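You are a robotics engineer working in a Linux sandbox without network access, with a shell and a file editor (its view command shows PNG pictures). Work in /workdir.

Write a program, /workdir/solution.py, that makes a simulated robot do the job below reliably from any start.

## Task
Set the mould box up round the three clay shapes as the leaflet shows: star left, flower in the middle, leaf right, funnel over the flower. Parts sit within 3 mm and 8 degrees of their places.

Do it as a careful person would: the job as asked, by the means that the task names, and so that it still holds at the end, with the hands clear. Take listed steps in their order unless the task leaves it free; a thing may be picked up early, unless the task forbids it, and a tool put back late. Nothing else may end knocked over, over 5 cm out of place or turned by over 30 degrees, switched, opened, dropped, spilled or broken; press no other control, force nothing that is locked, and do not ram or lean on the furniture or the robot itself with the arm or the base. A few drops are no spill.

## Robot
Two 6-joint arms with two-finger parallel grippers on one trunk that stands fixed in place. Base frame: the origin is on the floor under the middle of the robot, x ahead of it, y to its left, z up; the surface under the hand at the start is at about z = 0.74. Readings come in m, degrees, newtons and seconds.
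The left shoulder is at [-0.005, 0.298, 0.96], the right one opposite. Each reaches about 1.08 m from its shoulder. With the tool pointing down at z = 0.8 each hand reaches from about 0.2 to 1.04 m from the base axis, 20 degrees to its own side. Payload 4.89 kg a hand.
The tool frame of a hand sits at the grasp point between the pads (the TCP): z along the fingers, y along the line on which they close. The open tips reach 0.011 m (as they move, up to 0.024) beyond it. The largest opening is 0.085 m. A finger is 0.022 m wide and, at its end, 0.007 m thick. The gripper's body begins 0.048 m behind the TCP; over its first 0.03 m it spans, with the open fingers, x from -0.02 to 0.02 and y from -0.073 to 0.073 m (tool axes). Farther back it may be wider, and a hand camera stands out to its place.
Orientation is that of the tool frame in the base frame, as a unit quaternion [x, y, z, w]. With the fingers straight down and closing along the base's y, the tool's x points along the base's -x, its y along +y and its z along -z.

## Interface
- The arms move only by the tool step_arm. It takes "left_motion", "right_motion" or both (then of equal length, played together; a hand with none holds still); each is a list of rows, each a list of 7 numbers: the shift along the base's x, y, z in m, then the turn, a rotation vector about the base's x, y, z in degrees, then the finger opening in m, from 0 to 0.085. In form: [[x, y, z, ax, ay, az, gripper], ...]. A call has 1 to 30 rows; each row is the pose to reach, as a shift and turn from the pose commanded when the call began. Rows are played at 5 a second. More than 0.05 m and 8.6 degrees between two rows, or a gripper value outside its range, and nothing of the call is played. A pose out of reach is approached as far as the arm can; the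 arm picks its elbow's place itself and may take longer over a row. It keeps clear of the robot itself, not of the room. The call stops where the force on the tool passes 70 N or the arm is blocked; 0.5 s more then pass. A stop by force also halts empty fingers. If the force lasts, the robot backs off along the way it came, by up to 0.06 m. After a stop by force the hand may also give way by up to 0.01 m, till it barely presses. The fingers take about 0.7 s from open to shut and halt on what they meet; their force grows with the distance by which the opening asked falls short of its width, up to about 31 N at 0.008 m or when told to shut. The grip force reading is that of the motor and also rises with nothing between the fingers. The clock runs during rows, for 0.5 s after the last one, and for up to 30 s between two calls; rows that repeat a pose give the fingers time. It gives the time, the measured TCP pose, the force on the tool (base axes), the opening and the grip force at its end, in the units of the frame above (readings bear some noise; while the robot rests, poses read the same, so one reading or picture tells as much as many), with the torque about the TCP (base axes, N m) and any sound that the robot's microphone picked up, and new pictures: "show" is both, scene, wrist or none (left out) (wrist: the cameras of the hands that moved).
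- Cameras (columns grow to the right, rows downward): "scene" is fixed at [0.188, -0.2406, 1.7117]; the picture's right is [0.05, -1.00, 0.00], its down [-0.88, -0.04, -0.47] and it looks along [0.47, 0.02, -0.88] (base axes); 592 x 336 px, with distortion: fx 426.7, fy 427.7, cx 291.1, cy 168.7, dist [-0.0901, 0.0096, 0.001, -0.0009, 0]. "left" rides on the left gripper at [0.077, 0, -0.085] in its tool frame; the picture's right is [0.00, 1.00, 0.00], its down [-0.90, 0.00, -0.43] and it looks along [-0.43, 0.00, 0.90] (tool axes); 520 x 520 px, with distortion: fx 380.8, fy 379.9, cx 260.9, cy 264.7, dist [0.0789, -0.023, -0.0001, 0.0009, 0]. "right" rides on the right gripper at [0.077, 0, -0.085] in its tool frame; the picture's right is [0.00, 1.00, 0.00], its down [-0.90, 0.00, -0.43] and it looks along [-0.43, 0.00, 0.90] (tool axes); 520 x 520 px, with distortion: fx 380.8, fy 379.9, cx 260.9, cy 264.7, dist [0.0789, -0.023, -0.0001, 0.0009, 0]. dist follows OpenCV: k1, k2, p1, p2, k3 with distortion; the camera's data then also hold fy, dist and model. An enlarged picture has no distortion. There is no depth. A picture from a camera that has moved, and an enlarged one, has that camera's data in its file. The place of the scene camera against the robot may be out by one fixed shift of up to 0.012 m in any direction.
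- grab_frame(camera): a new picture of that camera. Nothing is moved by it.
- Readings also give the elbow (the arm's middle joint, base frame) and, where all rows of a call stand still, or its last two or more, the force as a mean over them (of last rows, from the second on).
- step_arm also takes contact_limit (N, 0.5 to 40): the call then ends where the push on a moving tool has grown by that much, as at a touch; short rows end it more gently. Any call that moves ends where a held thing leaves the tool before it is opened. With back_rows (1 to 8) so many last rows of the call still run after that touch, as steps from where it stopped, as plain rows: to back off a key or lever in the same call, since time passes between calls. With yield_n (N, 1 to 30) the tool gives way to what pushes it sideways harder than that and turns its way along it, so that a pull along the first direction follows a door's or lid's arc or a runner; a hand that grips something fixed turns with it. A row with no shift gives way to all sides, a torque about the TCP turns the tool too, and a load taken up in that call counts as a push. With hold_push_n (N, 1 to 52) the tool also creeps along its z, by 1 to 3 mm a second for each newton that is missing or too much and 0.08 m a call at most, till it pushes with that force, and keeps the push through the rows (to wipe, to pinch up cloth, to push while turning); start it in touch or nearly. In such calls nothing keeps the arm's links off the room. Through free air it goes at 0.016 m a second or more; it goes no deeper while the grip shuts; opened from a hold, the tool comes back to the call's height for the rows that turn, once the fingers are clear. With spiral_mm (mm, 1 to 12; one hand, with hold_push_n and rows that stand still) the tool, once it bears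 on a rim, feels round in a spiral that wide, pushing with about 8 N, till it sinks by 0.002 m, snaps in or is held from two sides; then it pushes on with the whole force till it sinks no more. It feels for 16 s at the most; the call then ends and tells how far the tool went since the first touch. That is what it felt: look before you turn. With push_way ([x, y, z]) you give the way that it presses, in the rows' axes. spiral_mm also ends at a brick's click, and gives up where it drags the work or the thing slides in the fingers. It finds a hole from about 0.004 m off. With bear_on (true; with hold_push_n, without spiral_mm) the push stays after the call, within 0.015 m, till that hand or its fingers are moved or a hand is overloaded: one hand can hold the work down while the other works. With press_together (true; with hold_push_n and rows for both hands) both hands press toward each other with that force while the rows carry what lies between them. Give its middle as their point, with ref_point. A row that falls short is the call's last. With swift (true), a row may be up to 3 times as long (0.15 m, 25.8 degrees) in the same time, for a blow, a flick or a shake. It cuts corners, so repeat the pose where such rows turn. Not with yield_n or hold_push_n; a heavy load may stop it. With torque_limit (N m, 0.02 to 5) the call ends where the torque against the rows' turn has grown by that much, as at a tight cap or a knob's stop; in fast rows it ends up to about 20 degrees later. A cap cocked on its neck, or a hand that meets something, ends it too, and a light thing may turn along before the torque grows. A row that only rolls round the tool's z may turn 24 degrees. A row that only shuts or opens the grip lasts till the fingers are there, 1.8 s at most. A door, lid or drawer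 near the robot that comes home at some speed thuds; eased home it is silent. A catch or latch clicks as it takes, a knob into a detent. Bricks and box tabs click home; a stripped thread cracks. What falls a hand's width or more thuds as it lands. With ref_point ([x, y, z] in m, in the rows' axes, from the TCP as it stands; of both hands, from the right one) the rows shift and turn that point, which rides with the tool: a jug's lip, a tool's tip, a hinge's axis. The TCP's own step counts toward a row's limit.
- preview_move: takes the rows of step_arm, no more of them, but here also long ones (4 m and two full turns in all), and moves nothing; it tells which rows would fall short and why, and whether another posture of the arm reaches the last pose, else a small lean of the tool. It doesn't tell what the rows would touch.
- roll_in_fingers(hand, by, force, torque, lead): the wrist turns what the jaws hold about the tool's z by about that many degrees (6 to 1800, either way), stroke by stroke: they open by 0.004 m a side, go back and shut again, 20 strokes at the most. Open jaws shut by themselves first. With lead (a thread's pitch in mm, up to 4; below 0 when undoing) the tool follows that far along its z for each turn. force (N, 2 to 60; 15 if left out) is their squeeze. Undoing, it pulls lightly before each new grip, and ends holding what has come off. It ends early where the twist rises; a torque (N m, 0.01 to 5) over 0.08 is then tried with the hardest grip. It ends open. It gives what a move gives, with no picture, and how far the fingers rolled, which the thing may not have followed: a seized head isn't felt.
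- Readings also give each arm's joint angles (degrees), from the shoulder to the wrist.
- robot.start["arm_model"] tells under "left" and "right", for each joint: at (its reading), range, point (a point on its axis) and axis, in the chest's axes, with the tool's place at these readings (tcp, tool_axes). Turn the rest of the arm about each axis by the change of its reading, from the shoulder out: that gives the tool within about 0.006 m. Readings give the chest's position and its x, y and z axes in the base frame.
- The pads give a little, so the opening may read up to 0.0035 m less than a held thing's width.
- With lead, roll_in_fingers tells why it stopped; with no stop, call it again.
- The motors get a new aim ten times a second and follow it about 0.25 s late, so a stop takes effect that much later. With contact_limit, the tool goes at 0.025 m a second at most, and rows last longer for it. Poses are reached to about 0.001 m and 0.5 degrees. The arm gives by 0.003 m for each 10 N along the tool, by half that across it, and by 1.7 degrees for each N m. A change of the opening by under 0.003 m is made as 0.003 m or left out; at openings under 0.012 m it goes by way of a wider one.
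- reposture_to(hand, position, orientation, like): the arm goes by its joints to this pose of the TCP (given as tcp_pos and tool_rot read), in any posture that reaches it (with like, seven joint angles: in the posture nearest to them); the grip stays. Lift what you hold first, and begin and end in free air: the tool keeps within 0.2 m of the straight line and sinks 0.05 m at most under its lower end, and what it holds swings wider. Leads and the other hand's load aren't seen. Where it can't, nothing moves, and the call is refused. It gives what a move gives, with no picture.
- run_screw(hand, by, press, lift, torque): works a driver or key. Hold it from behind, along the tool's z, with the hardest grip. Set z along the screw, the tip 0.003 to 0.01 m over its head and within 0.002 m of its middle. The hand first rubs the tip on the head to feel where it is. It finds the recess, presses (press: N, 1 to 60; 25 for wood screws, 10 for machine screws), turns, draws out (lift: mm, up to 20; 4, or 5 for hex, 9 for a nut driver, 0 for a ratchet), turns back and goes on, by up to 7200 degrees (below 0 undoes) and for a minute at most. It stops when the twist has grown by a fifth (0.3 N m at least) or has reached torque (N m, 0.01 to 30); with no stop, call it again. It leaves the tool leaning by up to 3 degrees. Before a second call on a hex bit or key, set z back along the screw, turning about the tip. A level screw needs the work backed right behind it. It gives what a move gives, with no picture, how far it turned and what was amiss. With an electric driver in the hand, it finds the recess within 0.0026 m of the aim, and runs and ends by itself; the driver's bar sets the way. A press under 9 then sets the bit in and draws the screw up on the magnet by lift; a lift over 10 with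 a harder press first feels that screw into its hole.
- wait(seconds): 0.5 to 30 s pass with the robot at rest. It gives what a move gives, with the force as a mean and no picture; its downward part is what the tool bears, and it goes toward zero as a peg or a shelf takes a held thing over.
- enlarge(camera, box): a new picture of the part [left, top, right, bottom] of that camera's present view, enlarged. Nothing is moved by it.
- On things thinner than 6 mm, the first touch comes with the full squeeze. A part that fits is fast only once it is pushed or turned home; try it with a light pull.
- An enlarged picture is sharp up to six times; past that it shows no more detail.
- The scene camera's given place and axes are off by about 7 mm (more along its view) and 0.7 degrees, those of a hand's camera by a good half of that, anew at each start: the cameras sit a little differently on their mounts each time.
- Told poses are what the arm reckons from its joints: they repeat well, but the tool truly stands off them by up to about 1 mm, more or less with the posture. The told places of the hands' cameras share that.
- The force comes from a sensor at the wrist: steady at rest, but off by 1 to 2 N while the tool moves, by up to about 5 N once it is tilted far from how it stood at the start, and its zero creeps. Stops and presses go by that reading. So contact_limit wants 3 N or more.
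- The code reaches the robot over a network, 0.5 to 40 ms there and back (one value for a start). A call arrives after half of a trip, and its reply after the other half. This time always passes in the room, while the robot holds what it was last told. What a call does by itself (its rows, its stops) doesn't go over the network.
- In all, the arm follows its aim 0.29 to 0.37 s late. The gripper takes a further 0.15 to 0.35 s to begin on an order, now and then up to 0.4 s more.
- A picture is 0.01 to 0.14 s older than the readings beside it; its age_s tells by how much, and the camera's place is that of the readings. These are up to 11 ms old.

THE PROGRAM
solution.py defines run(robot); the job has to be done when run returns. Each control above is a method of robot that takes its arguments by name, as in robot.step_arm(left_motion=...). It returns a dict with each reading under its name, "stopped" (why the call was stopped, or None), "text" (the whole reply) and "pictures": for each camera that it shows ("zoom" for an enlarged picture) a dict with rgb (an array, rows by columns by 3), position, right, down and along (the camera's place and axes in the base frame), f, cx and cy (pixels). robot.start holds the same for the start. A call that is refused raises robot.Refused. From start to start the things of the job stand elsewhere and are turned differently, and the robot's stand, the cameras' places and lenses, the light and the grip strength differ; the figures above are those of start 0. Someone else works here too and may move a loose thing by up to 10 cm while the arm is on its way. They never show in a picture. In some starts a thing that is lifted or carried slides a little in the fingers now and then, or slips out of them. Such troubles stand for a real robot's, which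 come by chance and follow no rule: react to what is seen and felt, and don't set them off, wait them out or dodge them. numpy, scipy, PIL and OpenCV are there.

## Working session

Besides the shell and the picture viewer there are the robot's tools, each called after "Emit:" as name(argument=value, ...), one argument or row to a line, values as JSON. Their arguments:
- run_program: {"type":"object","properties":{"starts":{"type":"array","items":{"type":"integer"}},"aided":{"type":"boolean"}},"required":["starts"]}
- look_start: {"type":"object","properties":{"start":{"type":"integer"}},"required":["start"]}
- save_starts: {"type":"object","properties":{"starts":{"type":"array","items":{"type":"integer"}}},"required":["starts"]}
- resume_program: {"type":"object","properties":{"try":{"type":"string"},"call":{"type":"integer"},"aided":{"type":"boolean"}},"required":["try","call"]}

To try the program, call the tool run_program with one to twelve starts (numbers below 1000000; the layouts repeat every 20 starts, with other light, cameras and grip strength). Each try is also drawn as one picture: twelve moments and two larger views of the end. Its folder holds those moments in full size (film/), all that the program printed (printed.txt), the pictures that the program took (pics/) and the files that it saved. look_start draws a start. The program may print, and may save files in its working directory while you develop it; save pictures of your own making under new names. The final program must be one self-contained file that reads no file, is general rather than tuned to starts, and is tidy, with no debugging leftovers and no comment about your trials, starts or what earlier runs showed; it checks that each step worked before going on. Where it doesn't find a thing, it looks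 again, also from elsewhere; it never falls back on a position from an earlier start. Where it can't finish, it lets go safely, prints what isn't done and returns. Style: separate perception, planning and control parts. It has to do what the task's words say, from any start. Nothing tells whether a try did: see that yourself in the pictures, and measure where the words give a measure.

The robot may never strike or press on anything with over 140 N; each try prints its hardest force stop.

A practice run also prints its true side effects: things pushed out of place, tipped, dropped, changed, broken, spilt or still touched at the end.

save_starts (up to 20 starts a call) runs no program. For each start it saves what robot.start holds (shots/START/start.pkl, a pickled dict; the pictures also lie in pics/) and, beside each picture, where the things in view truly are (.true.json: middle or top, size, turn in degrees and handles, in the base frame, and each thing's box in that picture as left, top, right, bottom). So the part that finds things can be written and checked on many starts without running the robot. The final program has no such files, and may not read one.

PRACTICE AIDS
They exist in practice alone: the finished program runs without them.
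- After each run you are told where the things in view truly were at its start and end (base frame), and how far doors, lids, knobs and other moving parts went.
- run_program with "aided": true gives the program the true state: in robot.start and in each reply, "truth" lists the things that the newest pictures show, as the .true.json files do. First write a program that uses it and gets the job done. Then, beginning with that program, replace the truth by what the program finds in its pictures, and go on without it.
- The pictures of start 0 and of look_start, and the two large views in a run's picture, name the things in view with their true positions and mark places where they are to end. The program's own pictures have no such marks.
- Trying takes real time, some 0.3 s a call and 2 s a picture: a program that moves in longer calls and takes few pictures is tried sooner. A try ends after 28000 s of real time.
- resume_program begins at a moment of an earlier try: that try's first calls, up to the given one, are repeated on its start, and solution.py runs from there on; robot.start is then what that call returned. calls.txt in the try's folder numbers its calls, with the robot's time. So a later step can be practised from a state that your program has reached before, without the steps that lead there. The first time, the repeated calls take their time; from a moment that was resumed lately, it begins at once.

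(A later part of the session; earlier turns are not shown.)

Emit:
run_program(
  starts=[100,101,102,103,104,105,106,107,108,109],
)

```text
start 100: the program ran to its end; ended at 833 s after 431 calls; force stops 0; side effects: none; picture: runs/026_start100/film.png
truly, at the start (base frame, m): cream clay star middle [0.461, -0.365, 0.751], turned 156.0 degrees; brown clay flower middle [0.603, -0.4, 0.763], turned 55.0 degrees; grey clay leaf middle [0.563, -0.27, 0.765], turned -90.0 degrees; pink key stud middle [0.484, -0.271, 0.752], turned -31.0 degrees; pink key stud middle [0.554, -0.222, 0.764], turned -168.0 degrees; long blue wall middle [0.583, 0.09, 0.781], turned -90.0 degrees; long blue wall middle [0.693, 0.09, 0.781], turned -90.0 degrees; short blue wall middle [0.748, 0.09, 0.781], turned -90.0 degrees; short blue wall middle [0.638, 0.09, 0.781], turned -90.0 degrees; orange corner clip middle [0.788, -0.293, 0.761], turned 80.0 degrees; orange corner clip middle [0.636, -0.342, 0.761], turned -90.0 degrees; orange corner clip middle [0.635, -0.269, 0.761], turned 131.0 degrees; orange corner clip middle [0.802, -0.228, 0.761], turned 14.0 degrees; white funnel bridge middle [0.744, -0.44, 0.773], turned 17.0 degrees; black mould base middle [0.678, -0.13, 0.763], turned -90.0 degrees; mould parts board middle [0.668, -0.13, 0.753], turned -90.0 degrees
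truly, at the end (base frame, m): cream clay star middle [0.678, -0.088, 0.775], turned 90.0 degrees; brown clay flower middle [0.678, -0.13, 0.775], turned 90.0 degrees; grey clay leaf middle [0.679, -0.172, 0.775], turned -90.0 degrees; pink key stud middle [0.653, -0.151, 0.776], turned -23.0 degrees; pink key stud middle [0.705, -0.109, 0.776], turned -155.0 degrees; long blue wall middle [0.719, -0.13, 0.788], turned -90.0 degrees; long blue wall middle [0.638, -0.13, 0.788], turned -90.0 degrees; short blue wall middle [0.678, -0.198, 0.788], turned 0.0 degrees; short blue wall middle [0.678, -0.062, 0.788], turned 180.0 degrees; orange corner clip middle [0.711, -0.19, 0.811], turned 90.0 degrees; orange corner clip middle [0.711, -0.069, 0.811], turned -180.0 degrees; orange corner clip middle [0.646, -0.191, 0.811], turned 0.0 degrees; orange corner clip middle [0.646, -0.069, 0.811], turned -90.0 degrees; white funnel bridge middle [0.679, -0.129, 0.827], turned -90.0 degrees; black mould base middle [0.678, -0.13, 0.763], turned -90.0 degrees; mould parts board middle [0.668, -0.13, 0.753], turned -90.0 degrees
The stud is in place.
The stud is in place.
The flower is in place.
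The leaf is in place.
The star is in place.
The long wall is in place.
The long wall is in place.
The short wall is in place.
The short wall is in place.
The clip is in place.
The clip is in place.
The clip is in place.
The clip is in place.
The bridge is in place.
The mould box is set up.

start 101: the program ran to its end; ended at 897 s after 447 calls; force stops 0; side effects: none; picture: runs/026_start101/film.png
truly, at the start (base frame, m): cream clay star middle [0.492, -0.156, 0.75], turned -11.0 degrees; brown clay flower middle [0.613, -0.24, 0.765], turned -90.0 degrees; grey clay leaf middle [0.541, -0.148, 0.752], turned 8.0 degrees; pink key stud middle [0.586, 0.134, 0.764], turned -21.0 degrees; pink key stud middle [0.585, 0.104, 0.764], turned 68.0 degrees; long blue wall middle [0.633, 0.24, 0.781], turned -90.0 degrees; long blue wall middle [0.743, 0.24, 0.781], turned -90.0 degrees; short blue wall middle [0.798, 0.24, 0.781], turned -90.0 degrees; short blue wall middle [0.688, 0.24, 0.781], turned -90.0 degrees; orange corner clip middle [0.746, -0.161, 0.761], turned 18.0 degrees; orange corner clip middle [0.83, -0.152, 0.761], turned 27.0 degrees; orange corner clip middle [0.685, -0.183, 0.761], turned -169.0 degrees; orange corner clip middle [0.854, -0.019, 0.761], turned -166.0 degrees; white funnel bridge middle [0.795, -0.285, 0.773], turned -75.0 degrees; black mould base middle [0.728, 0.02, 0.763], turned -90.0 degrees; yellow t-shirt middle [0.717, -0.475, 0.775], its own corners (two of the hem, then the upper outer ends) [[0.636, -0.47, 0.742], [0.712, -0.452, 0.741], [0.733, -0.573, 0.741], [0.656, -0.402, 0.743]], the middle of its top edge [0.809, -0.528, 0.742], 17% lying open
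truly, at the end (base frame, m): cream clay star middle [0.729, 0.063, 0.775], turned -90.0 degrees; brown clay flower middle [0.729, 0.02, 0.775], turned -90.0 degrees; grey clay leaf middle [0.729, -0.022, 0.775], turned 90.0 degrees; pink key stud middle [0.755, 0.041, 0.776], turned -47.0 degrees; pink key stud middle [0.703, 0.0, 0.776], turned 9.0 degrees; long blue wall middle [0.769, 0.021, 0.788], turned -90.0 degrees; long blue wall middle [0.688, 0.02, 0.788], turned -90.0 degrees; short blue wall middle [0.729, -0.048, 0.788], turned -180.0 degrees; short blue wall middle [0.729, 0.088, 0.788], turned -180.0 degrees; orange corner clip middle [0.762, -0.04, 0.811], turned 90.0 degrees; orange corner clip middle [0.696, 0.081, 0.811], turned -90.0 degrees; orange corner clip middle [0.695, -0.04, 0.811], turned -1.0 degrees; orange corner clip middle [0.762, 0.081, 0.811], turned -180.0 degrees; white funnel bridge middle [0.728, 0.02, 0.827], turned -90.0 degrees; black mould base middle [0.729, 0.02, 0.763], turned -90.0 degrees; mould parts board middle [0.718, 0.02, 0.753], turned -90.0 degrees
The stud is in place.
The stud is in place.
The leaf is in place.
The star is in place.
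The flower is in place.
The long wall is in place.
The long wall is in place.
The short wall is in place.
The short wall is in place.
The clip is in place.
The clip is in place.
The clip is in place.
The clip is in place.
The bridge is in place.
The mould box is set up.

start 102: the program ran to its end; ended at 978 s after 467 calls; force stops 0; side effects: none; picture: runs/026_start102/film.png
truly, at the start (base frame, m): cream clay star middle [0.606, -0.206, 0.762], turned 31.0 degrees; brown clay flower middle [0.484, -0.358, 0.751], turned 177.0 degrees; grey clay leaf middle [0.467, -0.129, 0.751], turned 3.0 degrees; pink key stud middle [0.503, -0.257, 0.752], turned 54.0 degrees; pink key stud middle [0.551, 0.001, 0.764], turned -38.0 degrees; long blue wall middle [0.583, 0.14, 0.781], turned -90.0 degrees; long blue wall middle [0.693, 0.14, 0.781], turned -90.0 degrees; short blue wall middle [0.748, 0.14, 0.781], turned -90.0 degrees; short blue wall middle [0.638, 0.14, 0.781], turned -90.0 degrees; orange corner clip middle [0.801, -0.079, 0.761], turned -18.0 degrees; orange corner clip middle [0.718, -0.21, 0.761], turned -80.0 degrees; orange corner clip middle [0.792, -0.221, 0.761], turned -101.0 degrees; orange corner clip middle [0.705, -0.292, 0.761], turned -90.0 degrees; white funnel bridge middle [0.782, -0.351, 0.773], turned -171.0 degrees; yellow t-shirt middle [0.667, -0.575, 0.775], its own corners (two of the hem, then the upper outer ends) [[0.586, -0.57, 0.742], [0.662, -0.552, 0.741], [0.683, -0.673, 0.741], [0.606, -0.502, 0.743]], the middle of its top edge [0.759, -0.628, 0.742], 17% lying open; black mould base middle [0.678, -0.08, 0.763], turned -90.0 degrees
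truly, at the end (base frame, m): cream clay star middle [0.678, -0.038, 0.775], turned -90.0 degrees; brown clay flower middle [0.678, -0.08, 0.775], turned 90.0 degrees; grey clay leaf middle [0.678, -0.123, 0.775], turned -90.0 degrees; pink key stud middle [0.652, -0.102, 0.776], turned 177.0 degrees; pink key stud middle [0.704, -0.059, 0.776], turned -135.0 degrees; long blue wall middle [0.718, -0.08, 0.788], turned -90.0 degrees; long blue wall middle [0.637, -0.081, 0.788], turned -90.0 degrees; short blue wall middle [0.678, -0.148, 0.788], turned 0.0 degrees; short blue wall middle [0.678, -0.013, 0.788], turned 180.0 degrees; orange corner clip middle [0.645, -0.02, 0.811], turned -90.0 degrees; orange corner clip middle [0.711, -0.02, 0.811], turned -179.0 degrees; orange corner clip middle [0.711, -0.14, 0.811], turned 90.0 degrees; orange corner clip middle [0.645, -0.141, 0.811], turned 0.0 degrees; white funnel bridge middle [0.678, -0.08, 0.827], turned 90.0 degrees; black mould base middle [0.678, -0.08, 0.763], turned -90.0 degrees; mould parts board middle [0.668, -0.08, 0.753], turned -90.0 degrees
The stud is in place.
The stud is in place.
The leaf is in place.
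The flower is in place.
The star is in place.
The long wall is in place.
The long wall is in place.
The short wall is in place.
The short wall is in place.
The clip is in place.
The clip is in place.
The clip is in place.
The clip is in place.
The bridge is in place.
The mould box is set up.

start 103: the program ran to its end; ended at 963 s after 467 calls; force stops 0; side effects: none; picture: runs/026_start103/film.png
truly, at the start (base frame, m): cream clay star middle [0.452, -0.177, 0.752], turned -151.0 degrees; brown clay flower middle [0.422, -0.243, 0.751], turned -131.0 degrees; grey clay leaf middle [0.477, -0.01, 0.764], turned -93.0 degrees; pink key stud middle [0.458, 0.073, 0.752], turned 16.0 degrees; pink key stud middle [0.51, 0.133, 0.764], turned 75.0 degrees; long blue wall middle [0.533, 0.24, 0.781], turned -90.0 degrees; long blue wall middle [0.643, 0.24, 0.781], turned -90.0 degrees; short blue wall middle [0.698, 0.24, 0.781], turned -90.0 degrees; short blue wall middle [0.588, 0.24, 0.781], turned -90.0 degrees; orange corner clip middle [0.586, -0.122, 0.761], turned -90.0 degrees; orange corner clip middle [0.617, -0.181, 0.761], turned -121.0 degrees; orange corner clip middle [0.656, -0.122, 0.761], turned -90.0 degrees; orange corner clip middle [0.712, -0.191, 0.761], turned -56.0 degrees; white funnel bridge middle [0.599, -0.28, 0.773], turned 132.0 degrees; yellow t-shirt middle [0.617, -0.475, 0.775], its own corners (two of the hem, then the upper outer ends) [[0.537, -0.47, 0.742], [0.612, -0.452, 0.741], [0.634, -0.573, 0.741], [0.556, -0.402, 0.743]], the middle of its top edge [0.709, -0.527, 0.742], 17% lying open; black mould base middle [0.628, 0.02, 0.763], turned -90.0 degrees
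truly, at the end (base frame, m): cream clay star middle [0.629, 0.062, 0.775], turned 90.0 degrees; brown clay flower middle [0.629, 0.02, 0.775], turned -90.0 degrees; grey clay leaf middle [0.628, -0.022, 0.775], turned 90.0 degrees; pink key stud middle [0.603, -0.001, 0.776], turned -37.0 degrees; pink key stud middle [0.655, 0.041, 0.776], turned 87.0 degrees; long blue wall middle [0.669, 0.019, 0.788], turned -90.0 degrees; long blue wall middle [0.588, 0.02, 0.788], turned -90.0 degrees; short blue wall middle [0.628, -0.048, 0.788], turned 180.0 degrees; short blue wall middle [0.628, 0.088, 0.788], turned -180.0 degrees; orange corner clip middle [0.595, -0.04, 0.811], turned 0.0 degrees; orange corner clip middle [0.662, 0.081, 0.811], turned 180.0 degrees; orange corner clip middle [0.662, -0.041, 0.811], turned 90.0 degrees; orange corner clip middle [0.596, 0.08, 0.811], turned -90.0 degrees; white funnel bridge middle [0.628, 0.02, 0.827], turned 90.0 degrees; black mould base middle [0.629, 0.02, 0.763], turned -90.0 degrees; mould parts board middle [0.618, 0.02, 0.753], turned -90.0 degrees
The stud is in place.
The stud is in place.
The star is in place.
The leaf is in place.
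The flower is in place.
The long wall is in place.
The long wall is in place.
Trouble: the short wall has left the right hand
The short wall is in place.
The short wall is in place.
The clip is in place.
The clip is in place.
The clip is in place.
The clip is in place.
The bridge is in place.
The mould box is set up.

start 104: the program ran to its end; ended at 930 s after 449 calls; force stops 0; side effects: none; picture: runs/026_start104/film.png
truly, at the start (base frame, m): cream clay star middle [0.492, -0.285, 0.751], turned -52.0 degrees; brown clay flower middle [0.584, -0.431, 0.763], turned -61.0 degrees; grey clay leaf middle [0.492, -0.223, 0.752], turned -44.0 degrees; pink key stud middle [0.501, 0.016, 0.752], turned 59.0 degrees; pink key stud middle [0.549, -0.021, 0.764], turned 146.0 degrees; long blue wall middle [0.583, 0.14, 0.781], turned -90.0 degrees; long blue wall middle [0.693, 0.14, 0.781], turned -90.0 degrees; short blue wall middle [0.748, 0.14, 0.781], turned -90.0 degrees; short blue wall middle [0.638, 0.14, 0.781], turned -90.0 degrees; orange corner clip middle [0.642, -0.211, 0.761], turned -164.0 degrees; orange corner clip middle [0.789, -0.271, 0.761], turned -66.0 degrees; orange corner clip middle [0.778, -0.167, 0.761], turned -8.0 degrees; orange corner clip middle [0.709, -0.284, 0.761], turned -155.0 degrees; white funnel bridge middle [0.767, -0.356, 0.773], turned 81.0 degrees; black mould base middle [0.678, -0.08, 0.763], turned -90.0 degrees; mould parts board middle [0.668, -0.08, 0.753], turned -90.0 degrees
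truly, at the end (base frame, m): cream clay star middle [0.678, -0.038, 0.775], turned 90.0 degrees; brown clay flower middle [0.678, -0.08, 0.775], turned 90.0 degrees; grey clay leaf middle [0.678, -0.122, 0.775], turned 90.0 degrees; pink key stud middle [0.652, -0.101, 0.776], turned 2.0 degrees; pink key stud middle [0.704, -0.06, 0.776], turned -164.0 degrees; long blue wall middle [0.719, -0.08, 0.788], turned -90.0 degrees; long blue wall middle [0.638, -0.08, 0.788], turned -90.0 degrees; short blue wall middle [0.678, -0.148, 0.788], turned 0.0 degrees; short blue wall middle [0.678, -0.012, 0.788], turned -180.0 degrees; orange corner clip middle [0.645, -0.14, 0.811], turned -1.0 degrees; orange corner clip middle [0.645, -0.02, 0.811], turned -90.0 degrees; orange corner clip middle [0.711, -0.141, 0.811], turned 89.0 degrees; orange corner clip middle [0.711, -0.02, 0.811], turned -180.0 degrees; white funnel bridge middle [0.678, -0.08, 0.827], turned -90.0 degrees; black mould base middle [0.678, -0.08, 0.763], turned -90.0 degrees; mould parts board middle [0.668, -0.08, 0.753], turned -90.0 degrees
The stud is in place.
The stud is in place.
The leaf is in place.
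The star is in place.
The flower is in place.
The long wall is in place.
The long wall is in place.
The short wall is in place.
The short wall is in place.
The clip is in place.
The clip is in place.
The clip is in place.
The clip is in place.
The bridge is in place.
The mould box is set up.

start 105: the program ran to its end; ended at 898 s after 442 calls; force stops 0; side effects: none; picture: runs/026_start105/film.png
truly, at the start (base frame, m): cream clay star middle [0.513, -0.23, 0.765], turned -90.0 degrees; brown clay flower middle [0.565, -0.38, 0.763], turned -151.0 degrees; grey clay leaf middle [0.513, -0.17, 0.765], turned -90.0 degrees; pink key stud middle [0.487, -0.136, 0.764], turned 102.0 degrees; pink key stud middle [0.461, -0.075, 0.752], turned 25.0 degrees; long blue wall middle [0.533, 0.19, 0.781], turned -90.0 degrees; long blue wall middle [0.643, 0.19, 0.781], turned -90.0 degrees; short blue wall middle [0.698, 0.19, 0.781], turned -90.0 degrees; short blue wall middle [0.588, 0.19, 0.781], turned -90.0 degrees; orange corner clip middle [0.734, -0.229, 0.761], turned 86.0 degrees; orange corner clip middle [0.59, -0.223, 0.761], turned -169.0 degrees; orange corner clip middle [0.749, 0.079, 0.761], turned -114.0 degrees; orange corner clip middle [0.665, -0.204, 0.761], turned -153.0 degrees; white funnel bridge middle [0.653, -0.332, 0.773], turned 149.0 degrees; black mould base middle [0.628, -0.03, 0.763], turned -90.0 degrees; mould parts board middle [0.618, -0.03, 0.753], turned -90.0 degrees
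truly, at the end (base frame, m): cream clay star middle [0.628, 0.012, 0.775], turned -90.0 degrees; brown clay flower middle [0.628, -0.03, 0.775], turned -90.0 degrees; grey clay leaf middle [0.628, -0.072, 0.775], turned -90.0 degrees; pink key stud middle [0.654, -0.01, 0.776], turned 147.0 degrees; pink key stud middle [0.602, -0.052, 0.776], turned -104.0 degrees; long blue wall middle [0.668, -0.031, 0.788], turned -90.0 degrees; long blue wall middle [0.587, -0.031, 0.788], turned -90.0 degrees; short blue wall middle [0.627, -0.098, 0.788], turned 180.0 degrees; short blue wall middle [0.628, 0.038, 0.788], turned 180.0 degrees; orange corner clip middle [0.661, -0.091, 0.811], turned 90.0 degrees; orange corner clip middle [0.595, -0.091, 0.811], turned 0.0 degrees; orange corner clip middle [0.595, 0.03, 0.811], turned -90.0 degrees; orange corner clip middle [0.661, 0.03, 0.811], turned -180.0 degrees; white funnel bridge middle [0.628, -0.03, 0.827], turned 90.0 degrees; black mould base middle [0.628, -0.03, 0.763], turned -90.0 degrees; mould parts board middle [0.618, -0.03, 0.753], turned -90.0 degrees
The stud is in place.
The stud is in place.
The leaf is in place.
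The star is in place.
The flower is in place.
The long wall is in place.
The long wall is in place.
The short wall is in place.
The short wall is in place.
The clip is in place.
The clip is in place.
The clip is in place.
The clip is in place.
The bridge is in place.
The mould box is set up.

start 106: the program ran to its end; ended at 951 s after 447 calls; force stops 0; side effects: none; picture: runs/026_start106/film.png
truly, at the start (base frame, m): cream clay star middle [0.551, -0.22, 0.75], turned -133.0 degrees; brown clay flower middle [0.51, -0.282, 0.751], turned 66.0 degrees; grey clay leaf middle [0.514, -0.1, 0.752], turned -163.0 degrees; pink key stud middle [0.561, -0.169, 0.752], turned 90.0 degrees; pink key stud middle [0.557, 0.064, 0.752], turned 45.0 degrees; long blue wall middle [0.633, 0.19, 0.781], turned -90.0 degrees; long blue wall middle [0.743, 0.19, 0.781], turned -90.0 degrees; short blue wall middle [0.798, 0.19, 0.781], turned -90.0 degrees; short blue wall middle [0.688, 0.19, 0.781], turned -90.0 degrees; orange corner clip middle [0.846, -0.246, 0.761], turned -135.0 degrees; orange corner clip middle [0.686, -0.242, 0.761], turned -90.0 degrees; orange corner clip middle [0.763, -0.223, 0.761], turned 66.0 degrees; orange corner clip middle [0.85, 0.053, 0.761], turned 88.0 degrees; white funnel bridge middle [0.7, -0.385, 0.773], turned 103.0 degrees; black mould base middle [0.728, -0.03, 0.763], turned -90.0 degrees; mould parts board middle [0.718, -0.03, 0.753], turned -90.0 degrees
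truly, at the end (base frame, m): cream clay star middle [0.728, 0.012, 0.775], turned 90.0 degrees; brown clay flower middle [0.728, -0.03, 0.775], turned 90.0 degrees; grey clay leaf middle [0.728, -0.072, 0.775], turned 90.0 degrees; pink key stud middle [0.754, -0.009, 0.776], turned -14.0 degrees; pink key stud middle [0.702, -0.051, 0.776], turned 3.0 degrees; long blue wall middle [0.768, -0.03, 0.788], turned -90.0 degrees; long blue wall middle [0.687, -0.03, 0.788], turned -90.0 degrees; short blue wall middle [0.729, -0.098, 0.788], turned 0.0 degrees; short blue wall middle [0.728, 0.038, 0.788], turned 180.0 degrees; orange corner clip middle [0.761, -0.09, 0.811], turned 90.0 degrees; orange corner clip middle [0.695, -0.09, 0.811], turned 0.0 degrees; orange corner clip middle [0.761, 0.031, 0.811], turned 180.0 degrees; orange corner clip middle [0.491, 0.023, 0.749], turned 0.0 degrees; white funnel bridge middle [0.7, -0.385, 0.773], turned 103.0 degrees; black mould base middle [0.728, -0.03, 0.763], turned -90.0 degrees; mould parts board middle [0.718, -0.03, 0.753], turned -90.0 degrees
and to [0.42 0.55 1.07]
Trouble: no clear path for the left hand to [0.738 0.279 0.997]
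Trouble: no clear path for the left hand to [0.42 0.55 1.07]
Trouble: no clear path for the left hand to [0.678 0.285 1.049]
Trouble: no clear path for the left hand to [0.42 0.55 1.07]
Trouble: no clear path for the left hand to [0.78  0.257 0.962]
Trouble: no clear path for the left hand to [0.42 0.55 1.07]
Trouble: no clear path for the left hand to [0.738 0.279 0.997]
Trouble: no clear path for the left hand to [0.42 0.55 1.07]
Trouble: no clear path for the left hand to [0.678 0.285 1.049]
Trouble: no clear path for the left hand to [0.42 0.55 1.07]
Trouble: no clear path for the left hand to [0.78  0.257 0.962]
Trouble: no clear path for the left hand to [0.42 0.55 1.07]
Trouble: no clear path for the left hand to [0.738 0.279 0.997]
Trouble: no clear path for the left hand to [0.42 0.55 1.07]
Trouble: no clear path for the left hand to [0.678 0.285 1.049]
Trouble: no clear path for the left hand to [0.42 0.55 1.07]
Trouble: no clear path for the left hand to [0.78  0.257 0.962]
Trouble: no clear path for the left hand to [0.42 0.55 1.07]
Trouble: no clear path for the left hand to [0.738 0.279 0.997]
Trouble: no clear path for the left hand to [0.42 0.55 1.07]
Trouble: no clear path for the left hand to [0.678 0.285 1.049]
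Trouble: no clear path for the left hand to [0.42 0.55 1.07]
Trouble: no clear path for the left hand to [0.78  0.257 0.962]
Trouble: no clear path for the left hand to [0.42 0.55 1.07]
Trouble: no clear path for the left hand to [0.738 0.279 0.997]
Trouble: no clear path for the left hand to [0.42 0.55 1.07]
Trouble: no clear path for the left hand to [0.678 0.285 1.049]
Trouble: no clear path for the left hand to [0.42 0.55 1.07]
Trouble: no clear path for the left hand to [0.78  0.257 0.962]
Trouble: no clear path for the left hand to [0.42 0.55 1.07]
Trouble: no clear path for the left hand to [0.738 0.279 0.997]
Trouble: no clear path for the left hand to [0.42 0.55 1.07]
Trouble: no clear path for the left hand to [0.678 0.285 1.049]
Trouble: no clear path for the left hand to [0.42 0.55 1.07]
Trouble: no clear path for the left hand to [0.78  0.257 0.962]
Trouble: no clear path for the left hand to [0.42 0.55 1.07]
Trouble: no clear path for the left hand to [0.738 0.279 0.997]
Giving up: no clear path for the left hand to [0.738 0.279 0.997]
Trouble: no clear path for the left hand to [0.42 0.55 1.07]
Not in place: 1 x clip, 1 x bridge

start 107: the program ran to its end; ended at 846 s after 423 calls; force stops 0; side effects: none; picture: runs/026_start107/film.png
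truly, at the start (base frame, m): cream clay star middle [0.513, -0.18, 0.765], turned -90.0 degrees; brown clay flower middle [0.535, -0.346, 0.763], turned 85.0 degrees; grey clay leaf middle [0.513, -0.12, 0.765], turned -90.0 degrees; pink key stud middle [0.458, -0.093, 0.752], turned -73.0 degrees; pink key stud middle [0.471, -0.009, 0.764], turned 116.0 degrees; long blue wall middle [0.533, 0.24, 0.781], turned -90.0 degrees; long blue wall middle [0.643, 0.24, 0.781], turned -90.0 degrees; short blue wall middle [0.698, 0.24, 0.781], turned -90.0 degrees; short blue wall middle [0.588, 0.24, 0.781], turned -90.0 degrees; orange corner clip middle [0.582, -0.126, 0.761], turned 178.0 degrees; orange corner clip middle [0.585, -0.192, 0.761], turned -90.0 degrees; orange corner clip middle [0.752, -0.095, 0.761], turned -104.0 degrees; orange corner clip middle [0.723, -0.15, 0.761], turned -94.0 degrees; white funnel bridge middle [0.671, -0.261, 0.773], turned -136.0 degrees; yellow t-shirt middle [0.617, -0.475, 0.775], its own corners (two of the hem, then the upper outer ends) [[0.536, -0.47, 0.742], [0.612, -0.452, 0.741], [0.633, -0.573, 0.741], [0.556, -0.402, 0.743]], the middle of its top edge [0.709, -0.528, 0.742], 17% lying open; black mould base middle [0.628, 0.02, 0.763], turned -90.0 degrees
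truly, at the end (base frame, m): cream clay star middle [0.628, 0.061, 0.775], turned -90.0 degrees; brown clay flower middle [0.628, 0.019, 0.775], turned -90.0 degrees; grey clay leaf middle [0.628, -0.023, 0.775], turned -90.0 degrees; pink key stud middle [0.602, -0.001, 0.776], turned -26.0 degrees; pink key stud middle [0.654, 0.041, 0.776], turned 104.0 degrees; long blue wall middle [0.669, 0.019, 0.788], turned -90.0 degrees; long blue wall middle [0.588, 0.019, 0.788], turned -90.0 degrees; short blue wall middle [0.628, -0.049, 0.788], turned -180.0 degrees; short blue wall middle [0.628, 0.087, 0.788], turned 180.0 degrees; orange corner clip middle [0.596, -0.041, 0.811], turned 0.0 degrees; orange corner clip middle [0.661, 0.08, 0.811], turned -180.0 degrees; orange corner clip middle [0.595, 0.08, 0.811], turned -90.0 degrees; orange corner clip middle [0.661, -0.041, 0.811], turned 90.0 degrees; white funnel bridge middle [0.628, 0.019, 0.827], turned -90.0 degrees; black mould base middle [0.628, 0.02, 0.763], turned -90.0 degrees; mould parts board middle [0.618, 0.02, 0.753], turned -90.0 degrees
The stud is in place.
The stud is in place.
The leaf is in place.
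The star is in place.
The flower is in place.
The long wall is in place.
The long wall is in place.
The short wall is in place.
The short wall is in place.
The clip is in place.
The clip is in place.
The clip is in place.
The clip is in place.
The bridge is in place.
The mould box is set up.

start 108: the program ran to its end; ended at 908 s after 448 calls; force stops 0; side effects: none; picture: runs/026_start108/film.png
truly, at the start (base frame, m): cream clay star middle [0.538, -0.312, 0.751], turned 6.0 degrees; brown clay flower middle [0.613, -0.34, 0.765], turned -90.0 degrees; grey clay leaf middle [0.54, -0.219, 0.751], turned -69.0 degrees; pink key stud middle [0.612, -0.137, 0.764], turned -23.0 degrees; pink key stud middle [0.653, -0.268, 0.764], turned 41.0 degrees; long blue wall middle [0.633, 0.14, 0.781], turned -90.0 degrees; long blue wall middle [0.743, 0.14, 0.781], turned -90.0 degrees; short blue wall middle [0.798, 0.14, 0.781], turned -90.0 degrees; short blue wall middle [0.688, 0.14, 0.781], turned -90.0 degrees; orange corner clip middle [0.822, -0.212, 0.761], turned -33.0 degrees; orange corner clip middle [0.699, -0.216, 0.761], turned -175.0 degrees; orange corner clip middle [0.845, -0.071, 0.761], turned -23.0 degrees; orange corner clip middle [0.756, -0.278, 0.761], turned 158.0 degrees; white funnel bridge middle [0.742, -0.404, 0.773], turned -141.0 degrees; black mould base middle [0.728, -0.08, 0.763], turned -90.0 degrees; mould parts board middle [0.718, -0.08, 0.753], turned -90.0 degrees
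truly, at the end (base frame, m): cream clay star middle [0.729, -0.038, 0.775], turned -90.0 degrees; brown clay flower middle [0.729, -0.08, 0.775], turned -90.0 degrees; grey clay leaf middle [0.728, -0.122, 0.775], turned -90.0 degrees; pink key stud middle [0.703, -0.102, 0.776], turned 33.0 degrees; pink key stud middle [0.755, -0.059, 0.776], turned 49.0 degrees; long blue wall middle [0.769, -0.081, 0.788], turned -90.0 degrees; long blue wall middle [0.688, -0.08, 0.788], turned -90.0 degrees; short blue wall middle [0.729, -0.149, 0.788], turned 0.0 degrees; short blue wall middle [0.728, -0.012, 0.788], turned -180.0 degrees; orange corner clip middle [0.761, -0.02, 0.811], turned 180.0 degrees; orange corner clip middle [0.695, -0.02, 0.811], turned -90.0 degrees; orange corner clip middle [0.762, -0.141, 0.811], turned 90.0 degrees; orange corner clip middle [0.696, -0.141, 0.811], turned 0.0 degrees; white funnel bridge middle [0.729, -0.081, 0.827], turned 90.0 degrees; black mould base middle [0.728, -0.08, 0.763], turned -90.0 degrees; mould parts board middle [0.718, -0.08, 0.753], turned -90.0 degrees
The stud is in place.
The stud is in place.
The leaf is in place.
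The star is in place.
The flower is in place.
The long wall is in place.
The long wall is in place.
The short wall is in place.
The short wall is in place.
The clip is in place.
The clip is in place.
The clip is in place.
Trouble: the clip is no longer where it was
The clip is in place.
The bridge is in place.
The mould box is set up.

start 109: the program ran to its end; ended at 846 s after 439 calls; force stops 0; side effects: none; picture: runs/026_start109/film.png
truly, at the start (base frame, m): cream clay star middle [0.613, -0.23, 0.765], turned -90.0 degrees; brown clay flower middle [0.648, -0.388, 0.763], turned 115.0 degrees; grey clay leaf middle [0.553, -0.201, 0.752], turned 95.0 degrees; pink key stud middle [0.582, 0.076, 0.764], turned 77.0 degrees; long blue wall middle [0.633, 0.19, 0.781], turned -90.0 degrees; long blue wall middle [0.743, 0.19, 0.781], turned -90.0 degrees; short blue wall middle [0.798, 0.19, 0.781], turned -90.0 degrees; short blue wall middle [0.688, 0.19, 0.781], turned -90.0 degrees; orange corner clip middle [0.702, -0.173, 0.761], turned -78.0 degrees; orange corner clip middle [0.686, -0.242, 0.761], turned -90.0 degrees; orange corner clip middle [0.812, -0.165, 0.761], turned -11.0 degrees; orange corner clip middle [0.844, -0.252, 0.761], turned -167.0 degrees; white funnel bridge middle [0.75, -0.361, 0.773], turned -124.0 degrees; yellow t-shirt middle [0.717, -0.525, 0.775], its own corners (two of the hem, then the upper outer ends) [[0.637, -0.52, 0.742], [0.712, -0.502, 0.741], [0.734, -0.623, 0.741], [0.656, -0.452, 0.743]], the middle of its top edge [0.809, -0.577, 0.742], 17% lying open; black mould base middle [0.728, -0.03, 0.763], turned -90.0 degrees; mould parts board middle [0.718, -0.03, 0.753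], turned -90.0 degrees
truly, at the end (base frame, m): cream clay star middle [0.728, 0.012, 0.775], turned -90.0 degrees; brown clay flower middle [0.728, -0.03, 0.775], turned -90.0 degrees; grey clay leaf middle [0.728, -0.072, 0.775], turned -90.0 degrees; pink key stud middle [0.754, -0.009, 0.776], turned 26.0 degrees; pink key stud middle [0.702, -0.051, 0.776], turned -29.0 degrees; long blue wall middle [0.769, -0.03, 0.788], turned -90.0 degrees; long blue wall middle [0.688, -0.03, 0.788], turned -90.0 degrees; short blue wall middle [0.728, -0.098, 0.788], turned 0.0 degrees; short blue wall middle [0.727, 0.038, 0.788], turned -180.0 degrees; orange corner clip middle [0.761, 0.031, 0.811], turned -180.0 degrees; orange corner clip middle [0.696, -0.091, 0.811], turned 0.0 degrees; orange corner clip middle [0.762, -0.091, 0.811], turned 90.0 degrees; orange corner clip middle [0.695, 0.031, 0.811], turned -90.0 degrees; white funnel bridge middle [0.728, -0.03, 0.827], turned -90.0 degrees; black mould base middle [0.728, -0.03, 0.763], turned -90.0 degrees; mould parts board middle [0.718, -0.03, 0.753], turned -90.0 degrees
The stud is in place.
The stud is in place.
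The leaf is in place.
The star is in place.
The flower is in place.
The long wall is in place.
The long wall is in place.
The short wall is in place.
The short wall is in place.
The clip is in place.
The clip is in place.
The clip is in place.
The clip is in place.
The bridge is in place.
The mould box is set up.
```

```bash
cd /workdir/runs/026_start106; ls . film; ls pics | tail -8; head -22 printed.txt; tail -75 calls.txt | awk '{printf "%s %s %s | ",$1,$2,$4}'
```

```text
.:
calls.txt
film
film.png
pics
printed.txt
solution.py

film:
00_0s.png
01_27s.png
02_67s.png
03_140s.png
04_178s.png
05_230s.png
06_296s.png
07_366s.png
08_455s.png
09_638s.png
10_788s.png
11_951s.png
462_left.json
462_left.png
464_left.json
464_left.png
466_left.json
466_left.png
468_left.json
468_left.png
The stud is in place.
The stud is in place.
The leaf is in place.
The star is in place.
The flower is in place.
The long wall is in place.
The long wall is in place.
The short wall is in place.
The short wall is in place.
The clip is in place.
The clip is in place.
The clip is in place.
Trouble: the clip has shifted in the fingers too far to be set in
Trouble: no clear path for the left hand to [0.42 0.55 1.07]
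Trouble: no clear path for the left hand to [0.42 0.55 1.07]
Trouble: no clear path for the left hand to [0.78  0.257 0.962]
Trouble: no clear path for the left hand to [0.42 0.55 1.07]
Trouble: no clear path for the left hand to [0.738 0.279 0.997]
Trouble: no clear path for the left hand to [0.42 0.55 1.07]
Trouble: no clear path for the left hand to [0.678 0.285 1.049]
Trouble: no clear path for the left hand to [0.42 0.55 1.07]
Trouble: no clear path for the left hand to [0.78  0.257 0.962]
373 796.6 step_arm | 374 798.7 step_arm | 375 804.4 step_arm | 376 804.4 enlarge | 377 804.4 enlarge | 378 806.1 step_arm | 379 807.8 step_arm | 380 807.8 enlarge | 381 807.9 enlarge | 382 809.6 step_arm | 383 813.1 step_arm | 384 815.1 step_arm | 385 817.2 step_arm | 386 817.2 enlarge | 387 817.4 enlarge | 388 820.0 step_arm | 389 826.2 step_arm | 390 832.8 step_arm | 391 832.8 enlarge | 392 836.2 step_arm | 393 836.2 enlarge | 394 839.8 step_arm | 395 842.8 step_arm | 396 842.8 enlarge | 397 845.4 step_arm | 398 847.7 step_arm | 399 849.8 step_arm | 400 851.9 step_arm | 401 857.3 step_arm | 402 859.5 step_arm | 403 859.5 enlarge | 404 859.9 enlarge | 405 862.0 step_arm | 406 863.5 step_arm | 407 863.5 enlarge | 408 863.6 enlarge | 409 870.2 step_arm | 410 875.5 step_arm | 411 877.2 step_arm | 412 879.1 step_arm | 413 885.3 step_arm | 414 887.8 step_arm | 415 892.0 step_arm | 416 892.0 grab_frame | 417 895.7 step_arm | 418 895.8 grab_frame | 419 900.5 step_arm | 420 900.5 grab_frame | 421 904.5 step_arm | 422 904.5 grab_frame | 423 907.0 step_arm | 424 909.0 step_arm | 425 911.1 step_arm | 426 912.9 step_arm | 427 914.6 step_arm | 428 916.4 step_arm | 429 918.4 step_arm | 430 920.3 step_arm | 431 922.1 step_arm | 432 923.9 step_arm | 433 925.7 step_arm | 434 927.5 step_arm | 435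 929.3 step_arm | 436 931.1 step_arm | 437 932.9 step_arm | 438 934.7 step_arm | 439 936.4 step_arm | 440 938.2 step_arm | 441 940.0 step_arm | 442 941.8 step_arm | 443 943.6 step_arm | 444 945.3 step_arm | 445 947.1 step_arm | 446 948.9 step_arm | 447 950.7 step_arm | 
```

View /workdir/runs/026_start106/film.png

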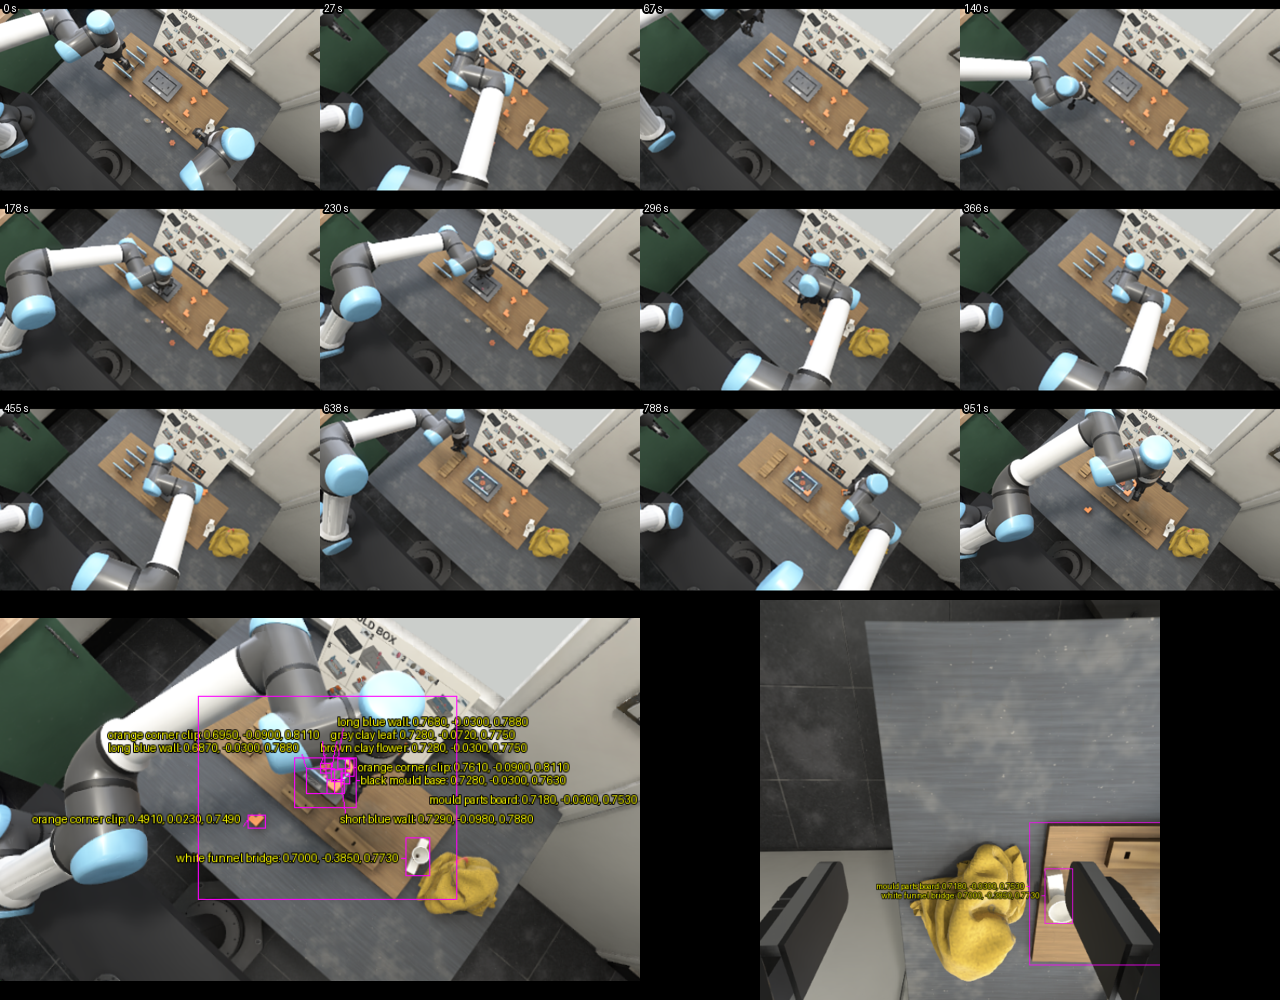

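```bash
cd /workdir; ls; ls runs | tail -15; wc -l src/*.py; cat src/09_paths.py
```

```text
dev
pics
runs
shots
solution.py
src
start0
025_start72
025_start76
025_start77
025_start78
025_start91
026_start100
026_start101
026_start102
026_start103
026_start104
026_start105
026_start106
026_start107
026_start108
026_start109
    16 src/00_head.py
   185 src/01_geometry.py
   180 src/02_kit.py
   103 src/03_robot_model.py
    70 src/04_pictures.py
   164 src/05_fitting.py
   167 src/06_search.py
   147 src/07_colours.py
   236 src/08_scene.py
   130 src/09_paths.py
   324 src/10_grips.py
   117 src/11_hand.py
   196 src/12_looking.py
   275 src/13_assembly.py
  2310 total
# =============================================================================================
# Planning: clearance, paths and viewpoints
# =============================================================================================

TRAVEL_GAP = 14 * MM
LOAD_GAP = 30 * MM      # a held part may swing down in the fingers


class Trouble(Exception):
    """A step did not work; the message tells what was seen or felt."""


class Obstacles:
    """Solids to keep clear of, and balls that cover the other arm. Unless room is tight, the gripper's
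    body keeps as far from the solids as the arm's links do."""

    def __init__(self, solids, balls=(), tight=False):
        self.balls, self.items, self.tight = np.reshape(balls, (-1, 3)), [], tight
        for solid, pose in solids:
            corners = apply(pose, solid.corners)
            self.items.append((solid, inverse(pose), apply(pose, solid.points), corners.min(0), corners.max(0)))

    def gap(self, solid, pose, limit):
        """The least distance between the solid in that pose and the obstacles, up to the limit."""
        def within(points, low, high):
            return points[np.all((points > low - limit) & (points < high + limit), axis=1)]

        points, back, gap = apply(pose, solid.points), inverse(pose), limit
        low, high = points.min(0), points.max(0)
        for other, other_back, other_points, other_low, other_high in self.items:
            if np.all(other_low < high + limit) and np.all(other_high > low - limit):
                for body, to_body, near in ((other, other_back, within(points, other_low, other_high)),
                                            (solid, back, within(other_points, low, high))):
                    gap = min(gap, body.depth(apply(to_body, near)).min()) if len(near) else gap
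        if len(self.balls):
            gap = min(gap, solid.depth(apply(back, self.balls)).min() - LINK_RADIUS)
        return gap

    def point_gaps(self, points, limit):
        """The distance of each point from the solids, up to the limit."""
        gaps = np.full(points.shape[:-1], limit)
        for solid, back, _, low, high in self.items:
            near = np.all((points > low - limit) & (points < high + limit), axis=-1)
            if near.any():
                gaps[near] = np.minimum(gaps[near], solid.depth(apply(back, points[near])))
        return gaps

    def arm_is_clear(self, kinematics, joints):
        balls = kinematics.link_balls(joints)
        if np.linalg.norm(balls[:, None] - self.balls, axis=2).min(initial=np.inf) < 2 * LINK_RADIUS:
            return False
        balls = balls[:-1] if self.tight else balls
        return all(solid.depth(apply(back, balls)).min() > LINK_RADIUS for solid, back, *_ in self.items)

    def joints_for(self, kinematics, pose, seed=None):
        """Joint angles that reach the pose with the arm clear, or None. A pose on the way, which comes
        with a seed, may be a little more cramped than one to work at."""
        if seed is None and any(apart(pose, missed) < 0.04 for missed in kinematics.missed):
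            return None
        joints = kinematics.inverse(pose, seed)
        roomy = joints is not None and kinematics.spare_room(joints) > (0 if seed is None else -0.045)
        return joints if roomy and self.arm_is_clear(kinematics, joints) else None


def backed_off(tool, length):
    return tool @ flat_pose(0, 0, -length)


def plan_travel(hand, goal, obstacles):
    """Waypoints that rise as far as is needed, cross over, and come down to the goal."""
    kinematics, start = hand.kinematics, hand.aim
    bodies = [(gripper_at(hand.opening), np.eye(4), TRAVEL_GAP)]
    if hand.load:
        bodies.append((hand.load.kind.solid, hand.held, LOAD_GAP))

    def crossing(ends, first, last, straight):
        count = int(np.ceil(max(distance(*ends) / 0.025, np.abs(last - first).max() / 8, 1)))
        path, joints = [], first
        for share in np.linspace(0, 1, count + 1):
            blend = first + share * (last - first)
            pose = kinematics.forward(blend)[0]
            if straight:
                pose = rigid(pose[:3, :3], between(*ends, share)[:3, 3])
            before, joints = joints, obstacles.joints_for(kinematics, pose, blend)
            if joints is None or np.abs(joints - before)[:5].max() > 20:
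                return None
            if any(obstacles.gap(solid, pose @ offset, gap) < gap for solid, offset, gap in bodies):
                return None
            path.append(pose)
        return path[1:-1]

    for straight in (True, False):
        for level in min(start[2, 3], goal[2, 3]) + np.arange(0, 0.4, 0.015):
            ends = [shifted(pose, UP * max(0, level - pose[2, 3])) for pose in (start, goal)]
            first, last = kinematics.inverse(ends[0], hand.joints), kinematics.inverse(ends[1])
            if first is not None and last is not None:
                path = crossing(ends, first, last, straight)
                if path is not None:
                    rises, sinks = (distance(end, pose) > 1 * MM for end, pose in zip(ends, (start, goal)))
                    return [ends[0]] * 2 * rises + path + [ends[1]] * 2 * sinks + [goal]
    raise Trouble(f"no clear path for the {hand.side} hand to {goal[:3, 3].round(3)}")


def view_direction(heading, slant):
    return spin("z", heading) @ spin("y", -slant) @ -UP


def view_pose(camera, point, span, heading, slant):
    """The tool pose that looks at the point from span away, slant degrees off the vertical."""
    along = camera.mount[:3, 2]
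    rotation = spin("z", heading) @ spin("y", np.degrees(np.arctan2(-along[0], along[2])) - slant) @ TOOL_DOWN
    return rigid(rotation, point - rotation @ (span * along + camera.mount[:3, 3]))


def plan_view(hand, obstacles, point, span, heading, slants, targets=(), hiders=(), earlier=()):
    """The pose nearest to the wished heading and first slant from which the hand sees most of the
    target points, and from another side than the earlier pictures; None if there is none."""
    options = []
    for turn, (rank, slant) in itertools.product(range(-180, 180, 20), enumerate(slants)):
        direction = view_direction(heading + turn, slant)
        alike = max([direction @ unit(point - picture.pose[:3, 3]) for picture in earlier] + [0.78])
        covered = hidden(np.reshape(targets, (-1, 3)), point - span * direction, hiders)
        cost = abs(turn) / 120 + 0.3 * rank + 12 * (alike - 0.78) + 8 * covered.sum() / max(len(covered), 1)
        options += [(cost + extra, span * factor, heading + turn, slant) for factor, extra in ((1, 0), (1.25, 0.7))]
    for _, *view in sorted(options):
        pose = view_pose(hand.camera, point, *view)
        if obstacles.gap(gripper_at(hand.opening), pose, TRAVEL_GAP) >= TRAVEL_GAP:
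            if obstacles.joints_for(hand.kinematics, pose) is not None:
                return pose
    return None
```

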